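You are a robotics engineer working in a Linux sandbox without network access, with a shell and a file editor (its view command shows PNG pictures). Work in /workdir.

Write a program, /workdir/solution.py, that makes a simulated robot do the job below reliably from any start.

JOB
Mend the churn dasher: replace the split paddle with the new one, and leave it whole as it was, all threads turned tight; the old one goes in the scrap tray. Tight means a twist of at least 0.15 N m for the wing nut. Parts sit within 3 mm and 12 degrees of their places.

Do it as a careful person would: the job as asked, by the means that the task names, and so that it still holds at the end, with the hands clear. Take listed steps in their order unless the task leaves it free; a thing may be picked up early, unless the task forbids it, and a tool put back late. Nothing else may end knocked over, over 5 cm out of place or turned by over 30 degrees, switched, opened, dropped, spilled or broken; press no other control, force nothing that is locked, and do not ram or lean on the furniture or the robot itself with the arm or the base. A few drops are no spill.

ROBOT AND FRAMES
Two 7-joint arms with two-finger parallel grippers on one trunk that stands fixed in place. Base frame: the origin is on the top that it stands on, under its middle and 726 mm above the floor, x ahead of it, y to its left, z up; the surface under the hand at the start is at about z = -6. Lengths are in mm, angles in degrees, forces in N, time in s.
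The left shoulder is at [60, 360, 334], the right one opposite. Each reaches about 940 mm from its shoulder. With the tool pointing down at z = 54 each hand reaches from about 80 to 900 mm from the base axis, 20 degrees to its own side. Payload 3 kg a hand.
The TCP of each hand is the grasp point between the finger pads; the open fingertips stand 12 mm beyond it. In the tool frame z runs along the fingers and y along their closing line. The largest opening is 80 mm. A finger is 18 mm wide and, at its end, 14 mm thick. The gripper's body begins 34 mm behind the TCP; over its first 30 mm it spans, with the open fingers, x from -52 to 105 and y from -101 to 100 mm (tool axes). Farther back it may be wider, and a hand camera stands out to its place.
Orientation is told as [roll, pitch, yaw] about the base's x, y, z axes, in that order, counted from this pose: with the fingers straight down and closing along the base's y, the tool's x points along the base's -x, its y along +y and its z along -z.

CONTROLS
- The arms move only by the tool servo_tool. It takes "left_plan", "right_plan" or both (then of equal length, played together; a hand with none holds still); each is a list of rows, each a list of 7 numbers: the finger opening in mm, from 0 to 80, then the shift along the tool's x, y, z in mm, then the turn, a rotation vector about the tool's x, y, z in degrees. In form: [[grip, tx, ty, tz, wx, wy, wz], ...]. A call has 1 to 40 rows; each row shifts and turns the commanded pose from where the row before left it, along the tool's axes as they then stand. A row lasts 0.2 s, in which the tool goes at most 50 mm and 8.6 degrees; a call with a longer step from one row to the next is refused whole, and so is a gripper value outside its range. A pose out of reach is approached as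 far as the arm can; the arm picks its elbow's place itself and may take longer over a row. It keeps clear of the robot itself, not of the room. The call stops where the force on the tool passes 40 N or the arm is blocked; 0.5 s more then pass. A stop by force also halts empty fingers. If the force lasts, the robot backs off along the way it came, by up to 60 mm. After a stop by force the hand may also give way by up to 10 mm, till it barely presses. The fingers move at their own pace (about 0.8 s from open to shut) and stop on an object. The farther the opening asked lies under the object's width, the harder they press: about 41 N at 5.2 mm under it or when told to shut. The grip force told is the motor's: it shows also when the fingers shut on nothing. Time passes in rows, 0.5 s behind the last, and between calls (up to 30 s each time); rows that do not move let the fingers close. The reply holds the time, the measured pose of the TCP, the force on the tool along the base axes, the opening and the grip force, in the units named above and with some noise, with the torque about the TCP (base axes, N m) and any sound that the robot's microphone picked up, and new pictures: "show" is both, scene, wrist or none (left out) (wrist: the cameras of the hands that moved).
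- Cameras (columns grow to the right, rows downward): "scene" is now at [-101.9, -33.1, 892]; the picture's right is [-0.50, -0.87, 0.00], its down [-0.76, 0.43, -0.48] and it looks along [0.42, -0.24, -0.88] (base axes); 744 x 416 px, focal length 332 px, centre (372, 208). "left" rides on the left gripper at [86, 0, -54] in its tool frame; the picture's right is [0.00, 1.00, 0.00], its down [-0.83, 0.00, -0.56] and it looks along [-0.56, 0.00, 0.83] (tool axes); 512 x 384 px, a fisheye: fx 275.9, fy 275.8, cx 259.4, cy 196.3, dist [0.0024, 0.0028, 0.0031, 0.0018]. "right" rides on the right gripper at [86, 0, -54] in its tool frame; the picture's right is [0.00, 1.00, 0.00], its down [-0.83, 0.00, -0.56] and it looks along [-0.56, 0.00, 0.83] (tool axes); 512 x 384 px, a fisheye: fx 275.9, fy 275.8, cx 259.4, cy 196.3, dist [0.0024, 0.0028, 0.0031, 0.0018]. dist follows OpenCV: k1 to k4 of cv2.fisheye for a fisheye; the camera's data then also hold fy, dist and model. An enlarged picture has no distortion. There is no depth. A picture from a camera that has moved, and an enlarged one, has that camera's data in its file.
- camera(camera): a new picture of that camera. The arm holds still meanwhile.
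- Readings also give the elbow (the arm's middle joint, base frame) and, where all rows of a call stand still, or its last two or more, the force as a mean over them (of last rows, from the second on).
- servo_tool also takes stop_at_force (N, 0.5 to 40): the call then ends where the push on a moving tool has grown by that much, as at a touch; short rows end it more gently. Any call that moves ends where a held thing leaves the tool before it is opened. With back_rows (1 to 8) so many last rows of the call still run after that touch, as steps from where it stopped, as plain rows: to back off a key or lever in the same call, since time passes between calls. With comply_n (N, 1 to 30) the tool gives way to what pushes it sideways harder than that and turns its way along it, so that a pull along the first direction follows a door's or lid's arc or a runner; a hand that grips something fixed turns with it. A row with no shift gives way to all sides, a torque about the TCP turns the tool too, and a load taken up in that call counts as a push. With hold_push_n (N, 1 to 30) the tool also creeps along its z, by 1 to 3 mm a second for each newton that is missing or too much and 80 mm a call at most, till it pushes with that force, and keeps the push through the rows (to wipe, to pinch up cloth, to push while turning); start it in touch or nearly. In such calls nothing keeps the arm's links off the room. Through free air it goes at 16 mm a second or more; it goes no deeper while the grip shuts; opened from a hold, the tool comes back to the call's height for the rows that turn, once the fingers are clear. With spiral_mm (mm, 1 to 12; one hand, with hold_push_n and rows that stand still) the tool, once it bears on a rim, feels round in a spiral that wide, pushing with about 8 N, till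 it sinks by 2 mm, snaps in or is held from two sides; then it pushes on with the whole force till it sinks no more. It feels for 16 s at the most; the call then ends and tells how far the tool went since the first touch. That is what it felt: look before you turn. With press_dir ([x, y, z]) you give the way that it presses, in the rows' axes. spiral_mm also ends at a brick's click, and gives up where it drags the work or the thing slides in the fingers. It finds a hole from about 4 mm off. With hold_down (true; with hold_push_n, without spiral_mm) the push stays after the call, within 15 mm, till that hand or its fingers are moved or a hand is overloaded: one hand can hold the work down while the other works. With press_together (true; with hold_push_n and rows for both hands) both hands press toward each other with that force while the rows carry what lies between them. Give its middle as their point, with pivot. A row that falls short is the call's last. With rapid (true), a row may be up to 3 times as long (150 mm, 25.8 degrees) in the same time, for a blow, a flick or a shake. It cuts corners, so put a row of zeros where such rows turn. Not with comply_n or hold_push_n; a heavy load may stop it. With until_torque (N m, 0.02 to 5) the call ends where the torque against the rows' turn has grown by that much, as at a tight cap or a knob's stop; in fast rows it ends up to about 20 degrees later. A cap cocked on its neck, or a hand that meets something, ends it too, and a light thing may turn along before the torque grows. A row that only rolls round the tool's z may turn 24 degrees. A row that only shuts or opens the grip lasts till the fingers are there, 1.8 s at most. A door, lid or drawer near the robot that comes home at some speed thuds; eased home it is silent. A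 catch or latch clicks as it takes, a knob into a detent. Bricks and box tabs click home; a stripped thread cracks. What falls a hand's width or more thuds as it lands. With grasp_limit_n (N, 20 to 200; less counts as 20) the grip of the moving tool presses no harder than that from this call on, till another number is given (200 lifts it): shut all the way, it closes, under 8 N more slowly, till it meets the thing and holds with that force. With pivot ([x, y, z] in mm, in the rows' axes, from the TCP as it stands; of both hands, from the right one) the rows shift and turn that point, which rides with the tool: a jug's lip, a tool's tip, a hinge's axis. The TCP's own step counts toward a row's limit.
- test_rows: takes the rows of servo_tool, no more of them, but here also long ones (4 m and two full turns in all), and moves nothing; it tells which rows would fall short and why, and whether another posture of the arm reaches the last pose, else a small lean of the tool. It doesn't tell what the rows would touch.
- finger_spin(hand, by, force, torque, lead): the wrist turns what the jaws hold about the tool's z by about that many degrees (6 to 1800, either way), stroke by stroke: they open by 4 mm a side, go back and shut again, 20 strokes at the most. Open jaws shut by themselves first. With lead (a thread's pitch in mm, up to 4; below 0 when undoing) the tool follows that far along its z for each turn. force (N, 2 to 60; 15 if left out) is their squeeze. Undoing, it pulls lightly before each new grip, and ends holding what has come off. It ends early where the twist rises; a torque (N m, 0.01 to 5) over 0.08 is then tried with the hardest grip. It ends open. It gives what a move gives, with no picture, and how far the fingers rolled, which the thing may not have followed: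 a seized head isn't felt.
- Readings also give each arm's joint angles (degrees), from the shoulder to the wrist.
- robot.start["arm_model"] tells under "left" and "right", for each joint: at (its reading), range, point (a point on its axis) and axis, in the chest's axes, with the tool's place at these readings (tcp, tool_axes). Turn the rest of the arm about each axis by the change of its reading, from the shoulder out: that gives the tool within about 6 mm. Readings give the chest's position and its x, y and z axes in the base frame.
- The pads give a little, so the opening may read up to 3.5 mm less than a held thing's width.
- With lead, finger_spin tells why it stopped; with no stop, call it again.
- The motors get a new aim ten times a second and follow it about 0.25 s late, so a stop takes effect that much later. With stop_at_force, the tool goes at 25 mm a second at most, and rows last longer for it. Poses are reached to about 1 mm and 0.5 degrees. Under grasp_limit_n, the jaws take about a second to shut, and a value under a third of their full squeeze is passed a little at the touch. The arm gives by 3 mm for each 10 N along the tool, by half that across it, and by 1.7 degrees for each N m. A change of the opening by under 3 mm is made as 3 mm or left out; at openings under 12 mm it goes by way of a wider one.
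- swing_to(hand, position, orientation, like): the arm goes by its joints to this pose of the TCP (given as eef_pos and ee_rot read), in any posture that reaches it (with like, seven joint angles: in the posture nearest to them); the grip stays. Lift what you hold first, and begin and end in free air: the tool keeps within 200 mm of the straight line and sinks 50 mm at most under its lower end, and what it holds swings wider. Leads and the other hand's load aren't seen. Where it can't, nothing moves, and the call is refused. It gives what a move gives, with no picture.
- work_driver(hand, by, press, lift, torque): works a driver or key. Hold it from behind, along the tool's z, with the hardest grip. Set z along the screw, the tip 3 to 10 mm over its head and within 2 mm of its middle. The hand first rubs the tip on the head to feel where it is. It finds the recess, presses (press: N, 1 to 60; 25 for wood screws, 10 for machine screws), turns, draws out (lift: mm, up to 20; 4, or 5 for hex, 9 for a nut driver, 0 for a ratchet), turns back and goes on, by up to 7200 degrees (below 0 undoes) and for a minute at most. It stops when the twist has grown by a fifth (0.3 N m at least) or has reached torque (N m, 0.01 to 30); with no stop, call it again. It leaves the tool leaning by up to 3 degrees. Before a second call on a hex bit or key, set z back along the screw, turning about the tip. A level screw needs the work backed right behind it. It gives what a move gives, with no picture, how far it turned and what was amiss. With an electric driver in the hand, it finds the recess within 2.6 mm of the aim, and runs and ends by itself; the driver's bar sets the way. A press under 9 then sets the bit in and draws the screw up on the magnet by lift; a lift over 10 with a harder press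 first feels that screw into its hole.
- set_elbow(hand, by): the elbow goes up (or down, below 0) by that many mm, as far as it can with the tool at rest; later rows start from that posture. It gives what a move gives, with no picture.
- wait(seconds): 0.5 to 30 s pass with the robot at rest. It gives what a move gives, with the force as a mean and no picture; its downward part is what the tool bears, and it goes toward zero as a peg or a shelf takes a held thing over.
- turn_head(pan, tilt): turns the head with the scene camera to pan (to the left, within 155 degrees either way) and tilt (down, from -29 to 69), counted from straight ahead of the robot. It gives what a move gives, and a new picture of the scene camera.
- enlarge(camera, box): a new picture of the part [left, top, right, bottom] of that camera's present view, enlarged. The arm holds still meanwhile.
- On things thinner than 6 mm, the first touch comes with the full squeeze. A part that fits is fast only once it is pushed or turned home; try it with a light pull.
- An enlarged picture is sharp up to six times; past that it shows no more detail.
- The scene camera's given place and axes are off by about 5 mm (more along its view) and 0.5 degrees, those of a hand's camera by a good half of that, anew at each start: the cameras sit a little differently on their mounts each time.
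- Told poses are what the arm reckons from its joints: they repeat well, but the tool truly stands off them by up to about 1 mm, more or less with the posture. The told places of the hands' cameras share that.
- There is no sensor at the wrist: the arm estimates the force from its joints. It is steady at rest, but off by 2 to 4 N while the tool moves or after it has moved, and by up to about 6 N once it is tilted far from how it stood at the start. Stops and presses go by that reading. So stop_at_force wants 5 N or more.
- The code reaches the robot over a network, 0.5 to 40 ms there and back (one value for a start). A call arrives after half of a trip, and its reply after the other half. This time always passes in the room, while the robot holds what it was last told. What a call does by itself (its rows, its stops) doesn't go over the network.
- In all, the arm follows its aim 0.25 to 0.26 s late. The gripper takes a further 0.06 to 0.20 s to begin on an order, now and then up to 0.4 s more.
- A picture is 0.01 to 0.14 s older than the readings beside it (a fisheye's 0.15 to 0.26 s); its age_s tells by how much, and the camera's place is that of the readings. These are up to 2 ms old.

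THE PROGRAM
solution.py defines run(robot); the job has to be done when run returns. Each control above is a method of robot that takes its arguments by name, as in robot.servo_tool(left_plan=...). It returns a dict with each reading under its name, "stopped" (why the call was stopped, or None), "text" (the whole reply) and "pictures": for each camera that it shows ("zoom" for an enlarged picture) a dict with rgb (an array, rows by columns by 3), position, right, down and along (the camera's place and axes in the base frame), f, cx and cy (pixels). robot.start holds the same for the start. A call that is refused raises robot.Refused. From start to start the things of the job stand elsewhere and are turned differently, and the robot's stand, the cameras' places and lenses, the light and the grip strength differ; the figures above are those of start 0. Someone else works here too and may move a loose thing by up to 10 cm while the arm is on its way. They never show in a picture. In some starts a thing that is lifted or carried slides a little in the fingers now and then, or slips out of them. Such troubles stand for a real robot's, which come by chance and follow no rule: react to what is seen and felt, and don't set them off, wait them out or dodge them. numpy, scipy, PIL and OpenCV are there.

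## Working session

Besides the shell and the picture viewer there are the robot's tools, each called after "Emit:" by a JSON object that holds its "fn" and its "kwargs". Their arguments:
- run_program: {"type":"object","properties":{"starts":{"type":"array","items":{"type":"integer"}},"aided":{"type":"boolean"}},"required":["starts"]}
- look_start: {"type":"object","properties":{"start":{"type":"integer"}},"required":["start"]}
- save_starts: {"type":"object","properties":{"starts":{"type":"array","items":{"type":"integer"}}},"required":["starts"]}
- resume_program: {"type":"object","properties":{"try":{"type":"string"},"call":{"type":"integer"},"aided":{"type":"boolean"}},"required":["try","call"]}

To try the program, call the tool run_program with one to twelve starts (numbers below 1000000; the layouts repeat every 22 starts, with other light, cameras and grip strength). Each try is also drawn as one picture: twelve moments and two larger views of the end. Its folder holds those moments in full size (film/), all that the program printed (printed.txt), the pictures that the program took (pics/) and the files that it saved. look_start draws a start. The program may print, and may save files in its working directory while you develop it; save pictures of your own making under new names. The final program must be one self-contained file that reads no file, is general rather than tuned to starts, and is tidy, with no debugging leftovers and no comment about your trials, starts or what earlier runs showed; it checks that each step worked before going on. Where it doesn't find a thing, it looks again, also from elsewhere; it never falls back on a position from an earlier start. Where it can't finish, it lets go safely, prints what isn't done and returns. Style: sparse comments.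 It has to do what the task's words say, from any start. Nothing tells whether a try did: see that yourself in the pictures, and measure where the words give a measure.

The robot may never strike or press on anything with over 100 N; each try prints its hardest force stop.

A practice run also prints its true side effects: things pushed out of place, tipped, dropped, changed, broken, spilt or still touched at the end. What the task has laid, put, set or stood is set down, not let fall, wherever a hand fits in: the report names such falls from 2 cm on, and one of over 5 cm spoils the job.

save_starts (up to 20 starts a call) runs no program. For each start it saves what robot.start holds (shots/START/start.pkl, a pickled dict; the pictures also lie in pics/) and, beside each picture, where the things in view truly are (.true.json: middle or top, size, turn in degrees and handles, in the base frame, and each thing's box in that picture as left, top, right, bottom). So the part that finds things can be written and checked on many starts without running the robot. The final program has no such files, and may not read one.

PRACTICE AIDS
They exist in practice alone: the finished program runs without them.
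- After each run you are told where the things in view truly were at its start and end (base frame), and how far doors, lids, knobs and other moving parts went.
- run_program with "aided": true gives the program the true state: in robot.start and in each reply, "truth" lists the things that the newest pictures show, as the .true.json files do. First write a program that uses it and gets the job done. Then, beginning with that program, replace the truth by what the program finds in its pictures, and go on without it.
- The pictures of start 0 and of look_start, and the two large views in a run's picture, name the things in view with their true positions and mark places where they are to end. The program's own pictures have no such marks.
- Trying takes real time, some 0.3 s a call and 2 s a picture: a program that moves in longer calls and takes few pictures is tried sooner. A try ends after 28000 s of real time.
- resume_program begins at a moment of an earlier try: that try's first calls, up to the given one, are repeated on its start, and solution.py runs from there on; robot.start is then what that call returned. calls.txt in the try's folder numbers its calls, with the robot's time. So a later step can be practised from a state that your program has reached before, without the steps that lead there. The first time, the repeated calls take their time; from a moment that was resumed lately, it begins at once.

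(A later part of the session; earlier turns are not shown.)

```bash
cd /workdir && cat src/50_arm.py src/60_room.py src/80_plan.py
```

```text
def row(step):
    return (*step[:3, 3], *rotvec(step[:3, :3]))


class Camera:
    def __init__(self, robot, name):
        self.robot, self.name, self.fix = robot, name, np.eye(4)
        self.lens = View(robot.start["pictures"][name])

    def view(self):
        return View(self.robot.camera(camera=self.name)["pictures"][self.name], self.fix)

    def zoom(self, points, border):
        """An enlarged picture of the points, with so many mm around them."""
        pixels = self.lens.pixels(points)
        pad = border * self.lens.f[0] / norm(np.mean(points, 0) - self.lens.eye)
        side = min(np.ptp(pixels, axis=0).max() + 2 * pad, self.lens.size[1])
        corner = np.clip((pixels.min(0) + pixels.max(0) - side) / 2, 0, self.lens.size - side)
        box = [int(v) for v in (*corner, *(corner + side))]
        return View(self.robot.enlarge(camera=self.name, box=box)["pictures"]["zoom"], self.fix)


class Arm(Camera):
    """One arm with its gripper and hand camera. A held part is load, at the pose held in the tool's frame."""

    def __init__(self, robot, name):
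        super().__init__(robot, name)
        self.kin = Kinematics(robot.start, name)
        self.mount = inverse(self.told_pose(robot.start)) @ self.lens.T
        self.rest, self.opening, self.load, self.held, self.calibrated = np.array(REST, float), 80, None, None, False
        self.read(robot.start)
        self.grasp, self.goal, self.shunned = None, self.q, []

    def told_pose(self, reply):
        R = Rotation.from_euler("xyz", reply[self.name + "_ee_rot"], degrees=True).as_matrix()
        return frame(reply[self.name + "_eef_pos"], R @ DOWN)

    def read(self, reply):
        """Takes over the readings and tells why the call stopped, if it did."""
        self.T = self.told_pose(reply)
        self.lens.T = self.T @ self.mount
        self.q, self.force, self.moment, self.width = (
            np.array(reply[f"{self.name}_{key}"]) for key in ("joint angles", "force", "moment", "grip_width"))
        if self.load and (self.width < 3 or "left the tool" in reply["text"]):
            self.lose("slipped out of the fingers")
        if "out of reach" in reply["text"]:
            raise Setback(f"the {self.name} arm fell short")
        return reply["stopped"]

    def rows(self, steps, **options):
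        plan = [[float(v) for v in (self.opening, *step)] for step in steps]
        for first in range(0, len(plan), 40):
            stopped = self.read(self.robot.servo_tool(**{self.name + "_plan": plan[first:first + 40]}, **options))
            if stopped:
                return stopped

    def go(self, T, pace=25.0, **options):
        """Moves straight to the pose T, by pace mm a row."""
        step = inverse(self.T) @ T
        shift, twist = step[:3, 3], rotvec(step[:3, :3])
        count = int(max(norm(shift) / pace, norm(twist) / 6)) + 1
        return self.rows([(*(turn(twist, -i / count) @ shift / count), *(twist / count)) for i in range(count)],
                         **options)

    def expect(self, T, stopped):
        if stopped or norm(self.T[:3, 3] - T[:3, 3]) > 25:
            raise Setback(f"the {self.name} arm was stopped on its way")

    def move(self, T):
        self.expect(T, self.go(T))

    def feel(self, T, pace=5.0, force=9):
        """Moves toward the pose T; true if something touched first."""
        return bool(self.go(T, pace, stop_at_force=force))

    def roll(self, angle, pace=23.0, **options):
        """Rolls the tool, which points down, anticlockwise as seen from above."""
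        count = int(abs(angle) / pace) + 1
        return self.rows([(0, 0, 0, 0, 0, -angle / count)] * count, **options)

    def wind(self, pivot, angle, **options):
        """Turns the tool about an upright thread through the pivot."""
        count = int(abs(angle) / 8) + 1
        step = inverse(self.T) @ moved(self.T, pivot, np.r_[PITCH / 360 * Z, Z] * angle / count)
        return self.rows([row(step)] * count, **options)

    def grip(self, opening, force=GRIP):
        self.opening = opening
        self.rows([np.zeros(6)], grasp_limit_n=force)

    def hold(self, part, grasp):
        self.load, self.grasp, self.held, part.pose = part, grasp, inverse(grasp.T), None

    def lose(self, how):
        part, self.load = self.load, None
        part.lose(self.T)
        raise Setback(f"the {part.name} {how}", part)

    def swing(self, q, space):
        """Goes to the posture q by the joints or, where that is refused, along the same line by the tool."""
        poses = self.kin.frames(np.linspace(self.q, q, int(np.abs(q - self.q).sum() / 3) + 2))[-1]
        with warnings.catch_warnings(action="ignore"):
            angles = Rotation.from_matrix(poses[-1, :3, :3] @ DOWN).as_euler("xyz", degrees=True)
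        try:
            stopped = self.read(self.robot.swing_to(hand=self.name, position=poses[-1, :3, 3].tolist(),
                                                    orientation=angles.tolist(), like=q.tolist()))
        except self.robot.Refused:
            space.confirm(poses, self.width)
            stopped = self.rows([row(inverse(a) @ b) for a, b in zip(poses, poses[1:])])
        self.expect(poses[-1], stopped)

    def stray(self, q):
        """How far the arm's links are from where the posture q has them."""
        return norm(np.diff(self.kin.balls([self.q, q])[0], axis=0)).max()

    def settle(self):
        self.read(self.robot.wait(seconds=0.5))

    def twist(self):
        """The torque on the tool about the upright, as the mean of several readings."""
        return np.mean([self.robot.wait(seconds=0.5)[self.name + "_moment"][2] for _ in range(5)])

    def view(self):
        self.settle()
        return super().view()

    def zoom(self, points, border):
        self.settle()
        return super().zoom(points, border)

    def calibrate(self):
        """Finds where the hand camera truly sits from its picture of the fingers."""
        self.grip(50)
        fingers = finger_shape(50)
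        view = self.zoom(apply(self.T, fingers.points), 6)
        fingers = finger_shape(self.width)
        seen, score = fit(view, fingers, self.T, freedom(8 * np.eye(3), [unit(self.T[:3, 3] - view.eye)]))
        log("calibrate", self.name, score, seen[:3, 3] - self.T[:3, 3])
        if score > 0.55:
            self.fix, self.calibrated = inverse(view.T) @ self.T @ inverse(seen) @ view.T, True

    def blockers(self):
        load = placed(self.held, self.load.shape.solids) if self.load else []
        return placed(self.T, hand_solids(self.width) + load)


ROBOT_SOLIDS = [
    drum(53, (-10, 50)), drum(36, (0, 92)), block((-95, 74), (-26, 26), (90, 108)),
    drum(22, (100, 125), frame(-65 * X)), drum(25, (0, 800), frame((-2, 0, 100), turn(Y, -11.2))),
    *[block((-100, 167), (y - 114, y + 114), (-10, 147)) for y in (360, -360)],
]
HEAD = block((-230, -70), (-80, 80), (820, 960))
WORK_MARGINS = np.array([0, 10, 25, 25, 18, 10, 10])
TRAVEL_MARGINS = np.array([0, 12, 35, 35, 30, 28, 22])
SWEEP = np.array([3, 3, 3, 2, 2, 1, 1])  # how much room a turn of each joint takes


def finger_balls(opening):
    tips = [(x, y, z, 4.5) for x in (4.5, -4.5) for y in (4.5, 10) for z in (7.5, -1)]
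    return [(x, side * (opening / 2 + y), z, r) for side in (1, -1)
            for x, y, z, r in tips + [(0, 14, -12, 10), (0, 18, -26, 12)]]


def load_balls(part, held):
    return [(*point, 2) for point in apply(held, part.shape.points[::12])]


def ball_gaps(centres, radii, others, other_radii):
    """For each ball of each posture, the gap to the nearest of the other balls."""
    squares = (centres**2).sum(-1)[..., None] - 2 * centres @ others.swapaxes(-1, -2) + (others**2).sum(-1)[..., None, :]
    return (np.sqrt(np.maximum(squares, 0)) - other_radii).min(-1) - radii


def squeeze_cost(room):
    """The price of having so little room beyond a margin, or of cutting into it."""
    return 20 / (np.maximum(room, 0) + 10) + (room < 0) * (3 - room / 3)


class Space:
    """What one arm has to keep clear of, and the ways that it can take."""

    def __init__(self, arm, solids, other_balls):
        self.arm, self.kin, self.solids, self.other_balls = arm, arm.kin, [*solids, *ROBOT_SOLIDS, HEAD], other_balls

    def gaps(self, centres, radii, berth=0):
        return np.minimum(distance(centres, self.solids) - radii, ball_gaps(centres, radii + berth, *self.other_balls))

    def clearance(self, q, extra=(), last_link=6):
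        """The gap around each ball of each posture, and the balls' links."""
        centres, radii, links = self.kin.balls(q, extra)
        keep, base = (links > 0) & (links <= last_link), links <= 1
        own = ball_gaps(centres[:, keep], radii[keep], centres[:, base], radii[base]) + 999 * (links[keep] < 5)
        return np.minimum(self.gaps(centres[:, keep], radii[keep]), own), links[keep]

    def room(self, q, last_link=5):
        gaps, links = self.clearance(q, (), last_link)
        return (gaps - WORK_MARGINS[links] - 99 * (gaps < 0)).min(1)

    def hand_cost(self, poses, opening, leeway):
        """The price of having the hand at these poses, or None if it does not fit."""
        balls = np.array([*self.kin.covers[-1], *finger_balls(opening)])
        gaps = self.gaps(np.array([apply(T, balls[:, :3]) for T in poses]), balls[:, 3], 13).min(0) + leeway
        body, fingers = (part.min() for part in np.split(gaps, [len(LINK_BALLS[-1])]))
        return squeeze_cost(2.2 * (body - 3)) if body > -1.5 and fingers > 0.5 else None

    def postures(self, poses, opening, first=None, leeway=0):
        """The postures at the first pose from which the arm can follow the others, with their costs."""
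        base = self.hand_cost(poses, opening, leeway)
        if base is None:
            return np.zeros((0, 7)), np.zeros(0)
        q = first = self.kin.postures(poses[0]) if first is None else first
        cost = np.zeros(len(q))
        for T in poses:
            if len(q):
                before, (q, miss) = q, self.kin.follow(q, T)
                room, slack = self.room(q) + 2 * leeway, self.kin.slack(q)
                good = (miss < 1) & (room > -16)
                strain = squeeze_cost(room) + 24 / (slack + 3) + (np.abs(q - before)[:, :6].max(1) / 25) ** 2
                first, q, cost = first[good], q[good], np.maximum(cost, base + strain)[good]
        return first, cost + 3 * ~self.kin.easy(first)

    def confirm(self, poses, opening):
        """Makes sure that the arm, as it stands now, can follow the poses."""
        if not len(self.postures(poses, opening, self.arm.q[None], 2.5)[0]):
            raise Setback(f"the {self.arm.name} arm has no room to go on from here")


class Route:
    """A way between two postures in straight, clear swings. Near its ends it may be as tight as they are."""

    def __init__(self, space, start, goal, extra):
        self.space, self.kin, self.ends, self.extra = space, space.kin, np.array([start, goal]), extra
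        at_ends, links = space.clearance(self.ends, extra)
        self.least, self.margins = np.minimum(at_ends * 0.6, at_ends - 1), TRAVEL_MARGINS[links]

    def free_share(self, a, b):
        q = np.linspace(a, b, int(np.abs(b - a).max() / 1.5) + 2)
        away = np.abs(q[:, None] - self.ends).max(2, keepdims=True)
        needed = np.minimum(self.margins, (self.least + np.maximum(away - 8, 0)).min(1))
        free = len(q)
        for stride in (7, 1):
            some = slice(0, free + 1, stride)
            blocked = (self.space.clearance(q[some], self.extra)[0] < needed[some]).any(1)
            if blocked.any():
                free = blocked.argmax() * stride
        return free / len(q)

    def clear(self, a, b):
        return self.free_share(a, b) == 1

    def plain(self):
        """The straight swing, or one between the lifted ends, if that is clear."""
        if self.clear(*self.ends):
            return list(self.ends)
        tools = self.kin.frames(self.ends)[-1]
        for top in tools[:, 2, 3].max() + np.array([0, 50, 120, 220]):
            vias = [self.kin.follow(q, shifted(T, (top - T[2, 3]) * Z))[0][0] for q, T in zip(self.ends, tools)]
            path = [self.ends[0], *vias, self.ends[1]]
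            if self.kin.easy(np.array(vias)).all() and all(map(self.clear, path, path[1:])):
                return path

    def explore(self):
        """Grows a tree of swings from each end until the two meet."""
        def grow(tree, toward):
            branch = min(tree, key=lambda branch: np.abs(branch[-1] - toward) @ SWEEP)
            share = self.free_share(branch[-1], toward)
            step = (toward - branch[-1]) * (1 if share == 1 else 0.7 * share)
            if share == 1 or np.abs(step).max() > 6:
                tree.append(branch + [branch[-1] + step])
            return share == 1

        rng = np.random.default_rng(len(self.space.arm.shunned))
        trees = [[[q]] for q in self.ends]
        for attempt in range(900):
            one, other = trees[attempt % 2], trees[1 - attempt % 2]
            q = rng.normal(one[rng.integers(len(one))][-1], min(20 + attempt / 5, 50))
            q = np.clip(q, self.kin.low + SPARE, self.kin.high - SPARE)
            if self.kin.frames(q)[-1][0, 2, 3] > 200:
                grow(one, q)
                if grow(other, one[-1][-1]):
                    return trees[0][-1] + trees[1][-1][-2::-1]
            self.margins = self.margins * 0.9993
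        raise Setback(f"the {self.space.arm.name} arm finds no clear way")

    def postures(self):
        path = self.plain() or self.explore()
        for _ in range(4):
            points = [a + share * (b - a) for a, b in zip(path, path[1:]) for share in (0, 0.4, 0.7)] + path[-1:]
            here, path = len(points) - 1, points[-1:]
            while here:
                here = next((i for i in range(here) if self.clear(points[here], points[i])), here - 1)
                path.append(points[here])
        return [q for a, b in zip(path, path[1:]) for q in np.linspace(a, b, int(np.abs(b - a)[:6].max() / 45) + 2)[1:]]


Plan = namedtuple("Plan", "cost arm grasp source pick part target place", defaults=[None] * 7)


class Planner:
    """Chooses the arm, the grasp and the postures for taking a part from where it is to a target."""

    def __init__(self, bench, part):
        self.bench, self.part, self.known = bench, part, {}
        self.spaces = {arm: bench.space(arm, part) for arm in bench.arms}

    def cheapest(self, arm, poses, opening, q):
        key = arm, poses[0].tobytes(), len(poses)
            self.known[key] = self.spaces[arm].postures(poses, opening)
        postures, costs = self.known[key]
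        costs = costs + np.abs(postures - q) @ SWEEP / 500
        costs = costs + sum(2.0 * (np.abs(postures - bad).max(1) < 25) for bad in arm.shunned[-5:])
        return (costs.min(), postures[costs.argmin()]) if len(costs) else (np.inf, None)

    def reach(self, arm, pose, grasp, q, taking=False):
        poses = self.bench.way_in(self.part, pose, grasp.take if taking else grasp.T)
        if self.bench.on_shaft(pose):
            if not grasp.neat or taking and grasp.take is not grasp.T:
                return np.inf, None
            poses += [moved(poses[-1], pose[:3, 3], np.r_[0, 0, 0, yaw * Z]) for yaw in self.part.sweeps]
        return self.cheapest(arm, poses, grasp.opening, q)

    def picks(self, rough=False):
        for arm in self.bench.arms:
            if arm.load is self.part:
                return [Plan(0, arm, arm.grasp._replace(T=inverse(arm.held)), None, arm.q, self.part)]
        plans = []
        choices = list(product(self.part.pinches(), [np.eye(4)]) if rough else product(self.part.grasps, self.part.flips))
        for arm, other in zip(self.bench.arms, self.bench.arms[::-1]):
            change = 1.5 * (np.abs(other.q - other.rest).max() > 25)
            for grasp, flip in choices:
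                cost, q = self.reach(arm, self.part.pose @ flip, grasp, arm.q, True)
                if q is not None:
                    plans.append(Plan(cost + grasp.cost + change, arm, grasp, self.part.pose @ flip, q, self.part))
        return sorted(plans, key=lambda plan: plan.cost)

    def direct(self, picks, targets, useful=lambda target: True):
        """The cheapest way to one of the priced targets with a single grasp, or None."""
        options = []
        for pick in picks:
            closing = pick.arm.kin.frames(pick.pick)[-1][0, :3, 1]
            options += [(pick.cost + price + 0.4 * norm(target[:3, :3] @ pick.grasp.T[:3, 1] - closing), pick, target)
                        for price, target in targets]
        best, patience = Plan(np.inf), 40
        for bound, pick, target in sorted(options, key=lambda option: option[0])[:4000]:
            patience -= best.cost < bound + 5
            if bound + 1 > best.cost or not patience:
                break
            cost, q = self.reach(pick.arm, target, pick.grasp, pick.pick) if useful(target) else (np.inf, None)
            if bound + cost < best.cost:
                cost += 2 * (not Route(self.spaces[pick.arm], pick.pick, q, finger_balls(30)).plain())
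                best = min(best, pick._replace(cost=bound + cost, target=target, place=q), key=lambda plan: plan.cost)
        return best if best.arm else None

    def relay(self, picks, R, takers):
        """A way to a place on the table, with the axes R, at which one of the takers can go on."""
        def useful(pose):
            return any(self.reach(arm, pose @ flip, grasp, arm.q, True)[0] + min(grasp.cost, 2) < 6
                       for arm, grasp in takers for flip in self.part.flips)

        return self.direct(picks, self.bench.parking(self.part, R), useful) if takers else None

    def toward(self, targets):
        """A way to a target; else to a place for a change of grasp, to its feet, or at least to more room."""
        part, picks = self.part, self.picks()
        plan = self.direct(picks, targets)
        takers = list(product(self.bench.arms, part.grasps))
        if plan is None or plan.cost > max(14, picks[0].cost + 7):
            for limit in (8,) if plan else (8, 99):
                finishers = [(arm, grasp) for arm, grasp in takers
                             if any(self.reach(arm, target, grasp, arm.q)[0] < limit for _, target in targets[:60])]
                relay = self.relay(picks, np.eye(3), finishers)
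                if relay and (plan is None or relay.cost + 4 < plan.cost):
                    return relay
            if not finishers:
                return plan
        if plan is None and picks and picks[0].grasp.T[2, 2] > -0.6:
            plan = self.direct(picks, self.bench.parking(part, aim(0, 45) @ picks[0].grasp.T[:3, :3].T))
        if plan is None and part.pose is not None:
            plan = self.relay(self.picks(rough=True)[:6], part.pose[:3, :3], takers)
        return plan

    def make_room(self):
        """A way to take the nearest loose part from beside this one."""
        bench, part = self.bench, self.part
        loose = [other for other in bench.whole if other not in (part, *bench.stack) and other.pose is not None]
        gaps = {other: norm(other.centre() - part.centre()) for other in loose if part.pose is not None}
        for other in sorted(gaps, key=gaps.get):
            bench.keep_clear(part.centre(), 200)
            plan = gaps[other] < 200 and Planner(bench, other).toward(bench.parking(other))
            if plan:
                return plan
        if part.pose is not None and part not in bench.stack:
            part.lose(part.pose)
        raise Setback(f"no hand can bring the {part.name} to its place")

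    def at_nut(self):
        """The arm, its posture and the middle of the half turn in which it works the nut."""
        grasp, plans = self.part.grasps[0], []
        for arm, spin in product(self.bench.arms, self.part.turns):
            cost, q = self.reach(arm, self.part.pose @ spin, grasp, arm.q)
            plans.append(Plan(cost, arm, grasp, self.part.pose @ spin, q))
        return min(plans, key=lambda plan: plan.cost)

    def vantage(self, point, span, yaws, leans):
        """An arm and a posture in which its camera looks at the point from span mm away."""
        plans = []
        for arm, yaw, lean in product([arm for arm in self.bench.arms if arm.load] or self.bench.arms, yaws, leans):
            R = aim(yaw, lean)
            cost, q = self.cheapest(arm, [frame(point - R @ apply(arm.mount, span * Z), R)], 80, arm.q)
            plans.append(Plan(cost, arm, pick=q))
        return min(plans, key=lambda plan: plan.cost, default=Plan(np.inf))
```

```bash
cd /workdir && cat src/20_cam.py src/35_spot.py src/40_things.py src/30_shapes.py; cat dev/ed.py build.sh dev/devlog.py dev/sum.sh
```

```text
class View:
    """A picture with its camera. fix corrects the camera's told place, in the camera's own frame."""

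    def __init__(self, picture, fix=np.eye(4)):
        axes = np.array([picture["right"], picture["down"], picture["along"]], float).T
        self.T = frame(picture["position"], Rotation.from_matrix(axes).as_matrix()) @ fix
        self.rgb = np.ascontiguousarray(picture["rgb"], dtype=np.float32)
        self.f = np.array([picture["f"], picture.get("fy", picture["f"])])
        self.centre = np.array([picture["cx"], picture["cy"]]) - 0.5
        self.dist = picture.get("dist")
        self.size = np.array(self.rgb.shape[1::-1])

    @property
    def eye(self):
        return self.T[:3, 3]

    def bend(self, angle):
        return angle * np.polyval([*self.dist[::-1], 1], angle**2)

    def pixels(self, points):
        local = apply(inverse(self.T), points)
        if self.dist is None:
            return self.centre + self.f * local[..., :2] / np.maximum(local[..., 2:], 1)
        angle = np.arctan2(norm(local[..., :2]), local[..., 2])
        return self.centre + self.f * unit(local[..., :2]) * self.bend(angle)[..., None]

    def inside(self, pixels, border=1):
        return ((pixels >= border) & (pixels <= self.size - 1 - border)).all(-1)

    def sample(self, pixels, image=None):
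        pixels = np.clip(pixels, -9, 9999).astype(np.float32)
        return cv2.remap(self.rgb if image is None else image, pixels, None, cv2.INTER_LINEAR,
                         borderMode=cv2.BORDER_REPLICATE)

    def rays(self, pixels):
        flat = (np.asarray(pixels, float) - self.centre) / self.f
        angle = np.arctan(norm(flat))
        if self.dist is not None:
            angles = np.linspace(0, 1.5, 300)
            angle = np.interp(norm(flat), self.bend(angles), angles)
        local = np.concatenate([unit(flat) * np.sin(angle)[..., None], np.cos(angle)[..., None]], -1)
        return local @ self.T[:3, :3].T

    def on_level(self, pixels, z):
        rays = self.rays(pixels)
        return self.eye + rays * (z - self.eye[2]) / np.minimum(rays[..., 2:], -1e-3)


def lattice(xs, ys, z):
    return [(x, y, z) for x in xs for y in ys]


class Overview:
    """A whole picture, with each pixel's colour taken relative to the table's."""

    def __init__(self, view, table, solids, balls, near):
        self.view, self.table, self.near = view, table, near
        self.grid = np.dstack(np.meshgrid(*map(np.arange, view.size)))
        self.ground = view.on_level(self.grid, table)[..., :2]
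        self.free = ~self.covered(solids, balls)
        far = norm(self.ground - near)[self.free]
        colours = np.log(cv2.GaussianBlur(view.rgb, (0, 0), 0.7) + 4)
        red, green, blue = np.moveaxis(colours - np.median(colours[self.free][far <= np.quantile(far, 0.3)], 0), 2, 0)
        self.light, self.pale, self.green = green, blue - red, green - red

    def covered(self, solids, balls=()):
        rays = self.view.rays(self.grid[2::4, 2::4]).astype(np.float32)
        hit, depth = np.zeros(rays.shape[:2], bool), np.full(rays.shape[:2], 25.0)
        for _ in range(40):
            gap = distance(self.view.eye + rays * depth[..., None], solids)
            hit |= gap < 2 + depth / 100
            depth += np.clip(gap, 4, 300)
        for centre, radius in zip(*balls):
            span = norm(centre - self.view.eye)
            if span > radius + 20:
                hit |= rays @ (centre - self.view.eye) > np.sqrt(span**2 - (1.15 * radius) ** 2)
        return cv2.resize(np.uint8(hit), self.view.size, interpolation=cv2.INTER_NEAREST) > 0

    def match(self, evidence, on, off):
        """The pose on the table that best puts the marks on onto the evidence and the marks off beside it."""
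        spots = self.ground[(evidence > 0) & self.free & (norm(self.ground) < 1200)]
        if len(spots) < 50:
            return None, 0.0
        marks = np.vstack([on, off])
        weights = np.r_[np.full(len(on), 0.5 / len(on)), np.full(len(off), -0.5 / len(off))]
        evidence = cv2.GaussianBlur(np.float32(np.clip(evidence, -1, 1) * self.free), (0, 0), 1.5)
        rng, scale = np.random.default_rng(0), np.array([marks[:, 0].max(), marks[:, 0].max(), 1.5])
        trials = np.c_[rng.choice(spots, 30000), rng.uniform(0, 7, 30000)] + rng.normal(0, scale / 2, (30000, 3))
        for spread in (0.15, 0.1, 0.06, 0.03, 0.015, 0.01):
            flat = (marks[:, 0] + 1j * marks[:, 1]) * np.exp(1j * trials[:, 2:]) + trials[:, :1] + 1j * trials[:, 1:2]
            pixels = self.view.pixels(np.dstack([flat.real, flat.imag, 0 * flat.real + marks[:, 2] + self.table]))
            worth = (self.view.sample(pixels, evidence) * self.view.inside(pixels)) @ weights
            best = trials[np.argsort(-worth)[:int(1000 * spread)]]
            trials = np.vstack([best, np.resize(best, (4000, 3)) + rng.normal(0, spread * scale, (4000, 3))])
        return frame((*best[0, :2], self.table), turn(Z, np.degrees(best[0, 2]))), worth.max()

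    def tray(self):
        xs, ys = np.linspace(-70, 70, 6), np.linspace(-46, 46, 5)
        return self.match(5 * (self.pale - 0.65), lattice(xs, ys, 33),
                          lattice(xs, (-68, 68), 33) + lattice((-93, 93), ys, 33))

    def leaflet(self):
        paper = ndimage.minimum_filter(self.light + np.minimum(self.pale, 0.4), 3)
        gutters = lattice((-195, -105, 0, 105, 195), (20, 110, 240), 0) + lattice((40, 110, 180), (285,), 0)
        drawings = lattice((-150, -50, 50, 150), (200,), 0) + lattice((50, 150), (55, 70), 0)
        around = lattice(np.linspace(-190, 190, 5), (-15,), 0) + lattice((-228, 228), (10, 60, 120, 180), 0)
        return self.match(3 * (paper - 0.4), apply(BOARD, gutters), apply(BOARD, drawings + around))

    def wall_votes(self):
        """Points on the table's level, and whether each shows the wall's colour."""
        keep = (self.free & (norm(self.ground) < 1100))[::5, ::5]
        return self.ground[::5, ::5][keep], ((self.green > 0.09) & (self.green > 0.58 * self.pale))[::5, ::5][keep]

    def bare(self):
        groove = ndimage.black_tophat(self.light, 7) > 0.16
        return self.free & (abs(self.light) < 0.6) & (abs(self.pale) < 0.2) & (abs(self.green) < 0.09) & ~groove

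    def specks(self, strength, size):
        """The middles of patches, about size mm across, that stand out by their strength; the clearest first."""
        span = size * self.view.f[0] / (self.view.eye[2] - self.table)
        standing = ndimage.white_tophat(np.maximum(strength, 0), int(50 * span / size))
        weight = np.clip(standing - 0.8, 0, 2) * self.free * (norm(self.ground) < 1350)
        labels, count = ndimage.label(ndimage.distance_transform_edt(weight == 0) < span / 6)
        index = np.arange(1, count + 1)
        middles = np.reshape(ndimage.center_of_mass(weight > 0, labels, index), (-1, 2))[:, ::-1]
        sizes = [max(s.stop - s.start for s in box) for box in ndimage.find_objects(labels)]
        worth = np.minimum(ndimage.sum(weight, labels, index), span**2 / 10)
        worth /= 1 + (norm(self.view.on_level(middles, self.table)[:, :2] - self.near) / 350) ** 2
        return [middles[i] for i in np.argsort(-worth) if 0.3 < sizes[i] / span < 2.6]

    def wood(self):
        return np.minimum(self.light / 0.35, 1 + self.green / 0.03) - np.maximum(self.pale - 0.08, 0) / 0.08

    def dark(self):
        return -self.light / 0.35

    def white(self):
        return np.minimum(self.light / 0.3, self.pale / 0.13)

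    def brass(self):
        return -self.pale / 0.18

    def steel(self):
        return np.maximum(abs(self.light - ndimage.uniform_filter(self.light, 31)) / 0.2, self.pale / 0.1)


def wall_solids(points, votes):
    """The half of the room that lies beyond the wall, if one is in view."""
    best, solids = 150, []
    for yaw in range(0, 360, 2):
        depth = points @ turn(Z, yaw)[:2, 0]
        order = np.argsort(-depth)
        tally = np.cumsum(np.where(votes[order], 1, -1)) * (depth[order] > 100)
        if tally.max() > best:
            best, start = tally.max(), depth[order][tally.argmax()] - 30
            solids = [block((start, 3000), (-3000, 3000), (-800, 2000), frame(R=turn(Z, yaw)))]
    return solids


class Thing:
    """Something on the table. pose is None while it is in a hand, or lost since it was at the point last."""

    def __init__(self, name, shape):
        self.name, self.shape, self.pose, self.last, self.round = name, shape, None, 350 * X, False
        self.size, _, self.height = np.ptp(shape.points, axis=0)
        self.middle, self.good_fit = self.height / 2 * Z, 0.5 if self.size > 60 else GOOD_FIT

    def centre(self):
        return apply(self.pose, self.middle)

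    def solids(self):
        return [] if self.pose is None else placed(self.pose, self.shape.solids)

    def lose(self, T):
        self.pose, self.last = None, T[:3, 3]


class Part(Thing):
    """seat is its pose on the dasher, where it may be turned by any of turns; fallen are the ways it can lie."""

    def __init__(self, name, shape, tint, seat, turns, grasps, fallen):
        super().__init__(name, shape)
        self.tint, self.seat, self.grasps, self.fallen = tint, seat, grasps, fallen
        self.turns = [frame(R=turn(Z, yaw)) for yaw in turns]
        self.flips, self.sweeps = [np.eye(4), frame(2 * self.middle, turn(Y, 180))], ()

    def resting(self, point, R):
        """Its pose with the axes R, its middle over the point and its lowest edge at the point's level."""
        return frame(point - (*(R @ self.middle)[:2], (self.shape.points @ R[2]).min()), R)

    def pinches(self):
        """Rough grasps from all sides of the part as it lies, good enough to shift it."""
        points, found = apply(self.pose, self.shape.points), []
        axis = self.pose[:3, 0 if abs(self.pose[2, 0]) < 0.7 else 2]
        for yaw, lean, x in product(range(0, 360, 15), (0, 25, 48), (0, 33, -33) if self.size > 60 else [0]):
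            centre = apply(self.pose, self.middle + x * X)
            centre[2] = max(points[:, 2].max() - 10, points[:, 2].min() + 15)
            T = frame(centre, aim(heading(axis) + yaw, lean))
            local = apply(inverse(T), points)
            across = local[abs(local[:, 0]) < 13, 1]
            if len(across) and np.ptp(across) < 60 and local[:, 2].min() > -32:
                T = inverse(self.pose) @ T @ frame((across.min() + across.max()) / 2 * Y)
                found.append(Grasp(T, T, np.ptp(across), np.ptp(across) + 14, abs(wrap(yaw, 90)) / 10, False))
        return found


# T is the tool's pose in the part's frame once it holds it, and take the pose in which it closes on it.
# Only a neat grasp serves at the shaft.
Grasp = namedtuple("Grasp", "T take width opening cost neat")


def grasps(yaws, lean, back, height, width, cost, neat=True):
    poses = [frame(turn(Z, yaw) @ (-back, 0, height), aim(yaw, lean)) for yaw in yaws]
    return [Grasp(T, T, width, width + 24, cost, neat) for T in poses]


def paddle(name, tint, seat):
    ends = (0, 180)
    hub = grasps(ends, 0, 0, 29, 20, 0) + grasps(ends, 40, 0, 27, 20, 0) + grasps(ends, 0, 0, 39, 20, 2)
    wing = grasps(ends, 25, 27, 28, 8, 0.5) + grasps(ends, 45, 29, 28, 8, 0.5) + grasps(ends, 0, 30, 28, 8, 1.5)
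    corner = [grasp for place in ((0, 40, 39), (25, 41, 37), (50, 42, 32), (68, 43, 29))
              for grasp in grasps(ends, *place, 8, 3)] + grasps(ends, 0, 38, 42, 8, 4.5)
    tipping = [grasp._replace(take=frame(3 * Z, turn(X, roll)) @ grasp.T, opening=52, cost=grasp.cost + 5)
               for grasp in hub[:2] + wing[:2] for roll in (20, -20)]
    shoulder = grasps((90, -90), 60, 18, 28, 20, 3, False)
    return Part(name, paddle_shape(), tint, seat, ends, hub + wing + corner + tipping + shoulder,
                [turn(X, 90), turn(Y, 90)])


def ring(name, tint, bore, height, seat):
    yaws = range(0, 360, 30)
    part = Part(name, ring_shape(11.95, bore, height), tint, seat, yaws,
                grasps(yaws, 45, 0, 15, 24, 0) + grasps(yaws, 0, 0, 14, 24, 1.5) + grasps([0], 65, 5, 10, 24, 3),
                [turn(Y, 90)])
    part.round = True
    return part


def wing_nut(seat):
    skew = (25, -25, 155, 205)
    boss = grasps((0, 180), 0, 0, 14, 16, 0) + grasps(skew, 0, 0, 14, 16, 1.5)
    nut = Part("wing nut", nut_shape(), Overview.steel, seat, range(0, 360, 30),
               [grasp._replace(opening=50) for grasp in boss],
               [turn(X, 90) @ turn(Z, roll) for roll in (-20, 0, 20)] + [turn(X, 135)])
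    nut.flips, nut.sweeps = [np.eye(4)], (30, 60, 92, 45, 0, -30, -60, -92)
    for R in nut.fallen:
        lying = nut.resting(0 * Z, R)
        T = inverse(lying) @ frame(apply(lying, 14 * Z) * (1, 1, 0) + 14.5 * Z, aim(heading(R[:, 2]), -20))
        nut.grasps.append(Grasp(T, T, 38, 56, 3, False))
    return nut
def finger_shape(opening):
    shape = Shape(spacing=0.8)
    outlines = [((8.7, 9.35, -5), (8.7, 9.35, 7)), ((8.7, 14.25, -5), (8.7, 14.2, 7)),
                ((6.5, 1, 11.45), (6.5, 12, 11.75)), ((-8.7, 0.5, -5.3), (-8.7, 7, -5.45)),
                ((-8, -0.4, -5.7), (-3, -0.4, -5.7)), ((-8, 7.95, -5.7), (8, 7.95, -5.7)),
                ((9, 17.6, -9), (10, 23.95, -20))]
    for side in (1, -1):
        for outline in outlines:
            shape.path(*[(x, side * (opening / 2 + y), z) for x, y, z in outline])
    return shape.join(Shape(spacing=3).path((17.4, -24, -35), (17.4, 24, -35)))


def hand_solids(opening):
    solids = [block((-19, 19), (-102, 102), (-95, -34))]
    for side in (1, -1):
        for x, y, z in ((9.5, (0.2, 15), (-7, 12.5)), (10, (7, 21), (-17, -5)), (11, (10, 26), (-35, -15))):
            solids.append(block((-x, x), side * (opening / 2 + np.array(y)), z))
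    return solids


def paddle_shape():
    shape = Shape([block((-46, 46), (-4, 4), (0, 36)), block((-9.9, 9.9), (-9.9, 9.9), (0, 36))], 2.0)
    quarter = [(0, 9.9), (9.9, 9.9), (9.9, 4), (46, 4), (46, 0)]
    for sx in (1, -1):
        for sy in (1, -1):
            for z in (0, 36):
                shape.path(*[(sx * x, sy * y, z) for x, y in quarter])
                shape.join(Shape(spacing=1).path((0, sy * 4.45, z), (sx * 4.45, sy * 4.45, z), (sx * 4.45, 0, z)))
                shape.join(Shape(spacing=1).path((sx * 46, 0, z), (sx * 46, sy * 4, z)))
            for x, y in quarter[1::2]:
                shape.path((sx * x, sy * y, 0), (sx * x, sy * y, 36))
            shape.circle(5, 4, frame((sx * 29, 0, 18), turn(X, 90 * sy)))
    return shape


def ring_shape(radius, bore, height, bevel=0.6):
    shape = Shape([drum(radius - bevel, (0, height)), drum(radius, (bevel, height - bevel))])
    for face, edge in ((0, bevel), (height, height - bevel)):
        shape.circle(radius, edge).circle(radius - bevel, face).circle(bore + bevel, face)
    return shape.barrel(radius, bevel, height - bevel)


def nut_shape():
    shape = ring_shape(8.0, 3.35, 12)
    for sx in (1, -1):
        for y in (1.5, -1.5):
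            for line in (((8.3, 3.3), (18.3, 9.8)), ((14.8, 19.1), (7.6, 12.4))):
                shape.path(*[(sx * x, y, z) for x, z in line])
        shape.path((sx * 19.1, 0, 11.5), (sx * 19.1, 0, 17.5))
        shape.solids.append(block((-7, 6.5), (-1.5, 1.5), (-3.4, 3.4), frame((sx * 12, 0, 11.3), turn(Y, -39 * sx))))
    return shape


def tip_shape():
    shape = Shape([drum(2.8, (161, TIP - 1.7)), drum(2, (161, TIP))], 0.5)
    return shape.circle(2, TIP).circle(3, TIP - 1.7).barrel(2.85, 165, TIP - 2)


def shaft_shape():
    shape = Shape([block((-4, 4), (-4, 4), (80, 161.4))]).join(tip_shape())
    for x in (4, -4):
        for y in (4, -4):
            shape.join(Shape(spacing=3).path((x, y, 82), (x, y, 161)))
    return shape


def stand_shape():
    shape = Shape([block((-86, 86), (-50, 50), (0, 13)), block((-108, 108), (-16, 16), (0, 13)), drum(56, (0, 69)),
                   block((0, 137), (-24, 24), (10, 54)), drum(11, (69, 80))], 5.0)
    return shape.circle(55, 70).circle(52.5, 70).join(shaft_shape())


def tray_shape():
    shape = Shape([block((-80, 80), (-55, 55), (0, 4))], 4.0)
    for side in (1, -1):
        for x, y in ((80, 55), (77, 52)):
            shape.path((side * x, -42, 35), (side * x, 42, 35)).path((-67, side * y, 35), (67, side * y, 35))
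        shape.solids += [block((side * 77, side * 80), (-55, 55), (0, 35)),
                         block((-80, 80), (side * 52, side * 55), (0, 35))]
    return shape


BOARD = frame((0, -95, 0), turn(X, 61))
LEAFLET = [block((-225, 225), (-10, 315), (-25, 15), BOARD), block((-225, 225), (-95, 110), (0, 15)),
           block((-225, 225), (30, 110), (0, 240))]
def sub(p,*pairs):
    p='/workdir/src/'+p+'.py'; s=open(p).read()
    for a,b in pairs:
        assert s.count(a)==1,(p,a,s.count(a))
        s=s.replace(a,b)
    open(p,'w').write(s)
def between(p,a,b,new):
    p='/workdir/src/'+p+'.py'; s=open(p).read(); i=s.index(a); j=s.index(b,i) if b else len(s)
    open(p,'w').write(s[:i]+new+s[j:])
cd /workdir; cat src/*.py $1 dev/devlog.py > solution.py; python3 -m py_compile solution.py


def log(*a):
    print("%6.1f" % SPY.get("t", 0), "#%d" % SPY.get("n", 0), *[np.round(x, 2) if isinstance(x, (float, np.floating, np.ndarray)) else x for x in a], file=LOG, flush=True)
    if a[0] in ("SETBACK", "TROUBLE", "DUMP") and SPY.get("dumped") != SPY.get("n"):
        dump()


def dump():
    import pickle, sys
    SPY["dumped"] = SPY.get("n")
    f = sys._getframe(1)
    while f and not isinstance(f.f_locals.get("self", f.f_locals.get("mender")), Mender):
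        f = f.f_back
    if f is None:
        return
    class P(pickle.Pickler):
        def persistent_id(self, o):
            if isinstance(o, Spy):
                return "None"
            if callable(o) and getattr(o, "__module__", 0) == dump.__module__ and hasattr(o, "__qualname__"):
                return o.__qualname__
    try:
        with open("state%d.pkl" % SPY.get("n", 0), "wb") as out:
            P(out).dump(f.f_locals.get("self", f.f_locals.get("mender")))
    except Exception as e:
        log("no dump", e)


class Spy:
    def __init__(self, robot):
        self.robot, self.start, self.Refused = robot, robot.start, robot.Refused

    def __getattr__(self, name):
        def call(**kw):
            SPY["n"] = SPY.get("n", 0) + 1
            try:
                r = getattr(self.robot, name)(**kw)
            except self.Refused as e:
                log("REFUSED", name, str(e)[:200])
                raise
            SPY["t"] = r.get("t", SPY.get("t", 0))
            if r.get("stopped") and "as much as was asked" not in r["stopped"]:
                log("STOP", name, r["stopped"][:160])
            for line in r["text"].splitlines():
                if "sound" in line or "heard" in line:
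                    log("SOUND", line)
            if name == "enlarge":
                log("   truth", *["%s %s %s;" % (t["name"][:7], t.get("centre"), t.get("yaw", t.get("turn"))) for t in r.get("truth") or [] if t["name"] != "leaflet"])
            return r
        return call


LOG, SPY, _run = open("log.txt", "w"), {}, run
np.set_printoptions(suppress=True, linewidth=200)


def run(robot):
    import time
    try:
        _run(Spy(robot))
    finally:
        log("cpu", time.process_time())


_fit = fit


def fit(view, shape, T, ways, blockers=(), rough=False):
    import pickle, sys
    out = _fit(view, shape, T, ways, blockers, rough)
    if not rough:
        with open("fits.pkl", "ab") as f:
            pickle.dump(dict(n=SPY.get("n"), t=SPY.get("t"), cam=view.T, shape=shape.__dict__, T=T, ways=ways, blockers=blockers, out=out, by=sys._getframe(1).f_code.co_name), f)
    return out
date; cd /workdir; for d in runs/$(ls runs | tail -1 | cut -c1-3)_*; do echo $d $(grep "twist\|final\|cpu" $d/log.txt | cut -c13-); grep "SETBACK\|SOUND\|NOT\|STOP" $d/log.txt | grep -v "torque grew"| cut -c1-150; done
```

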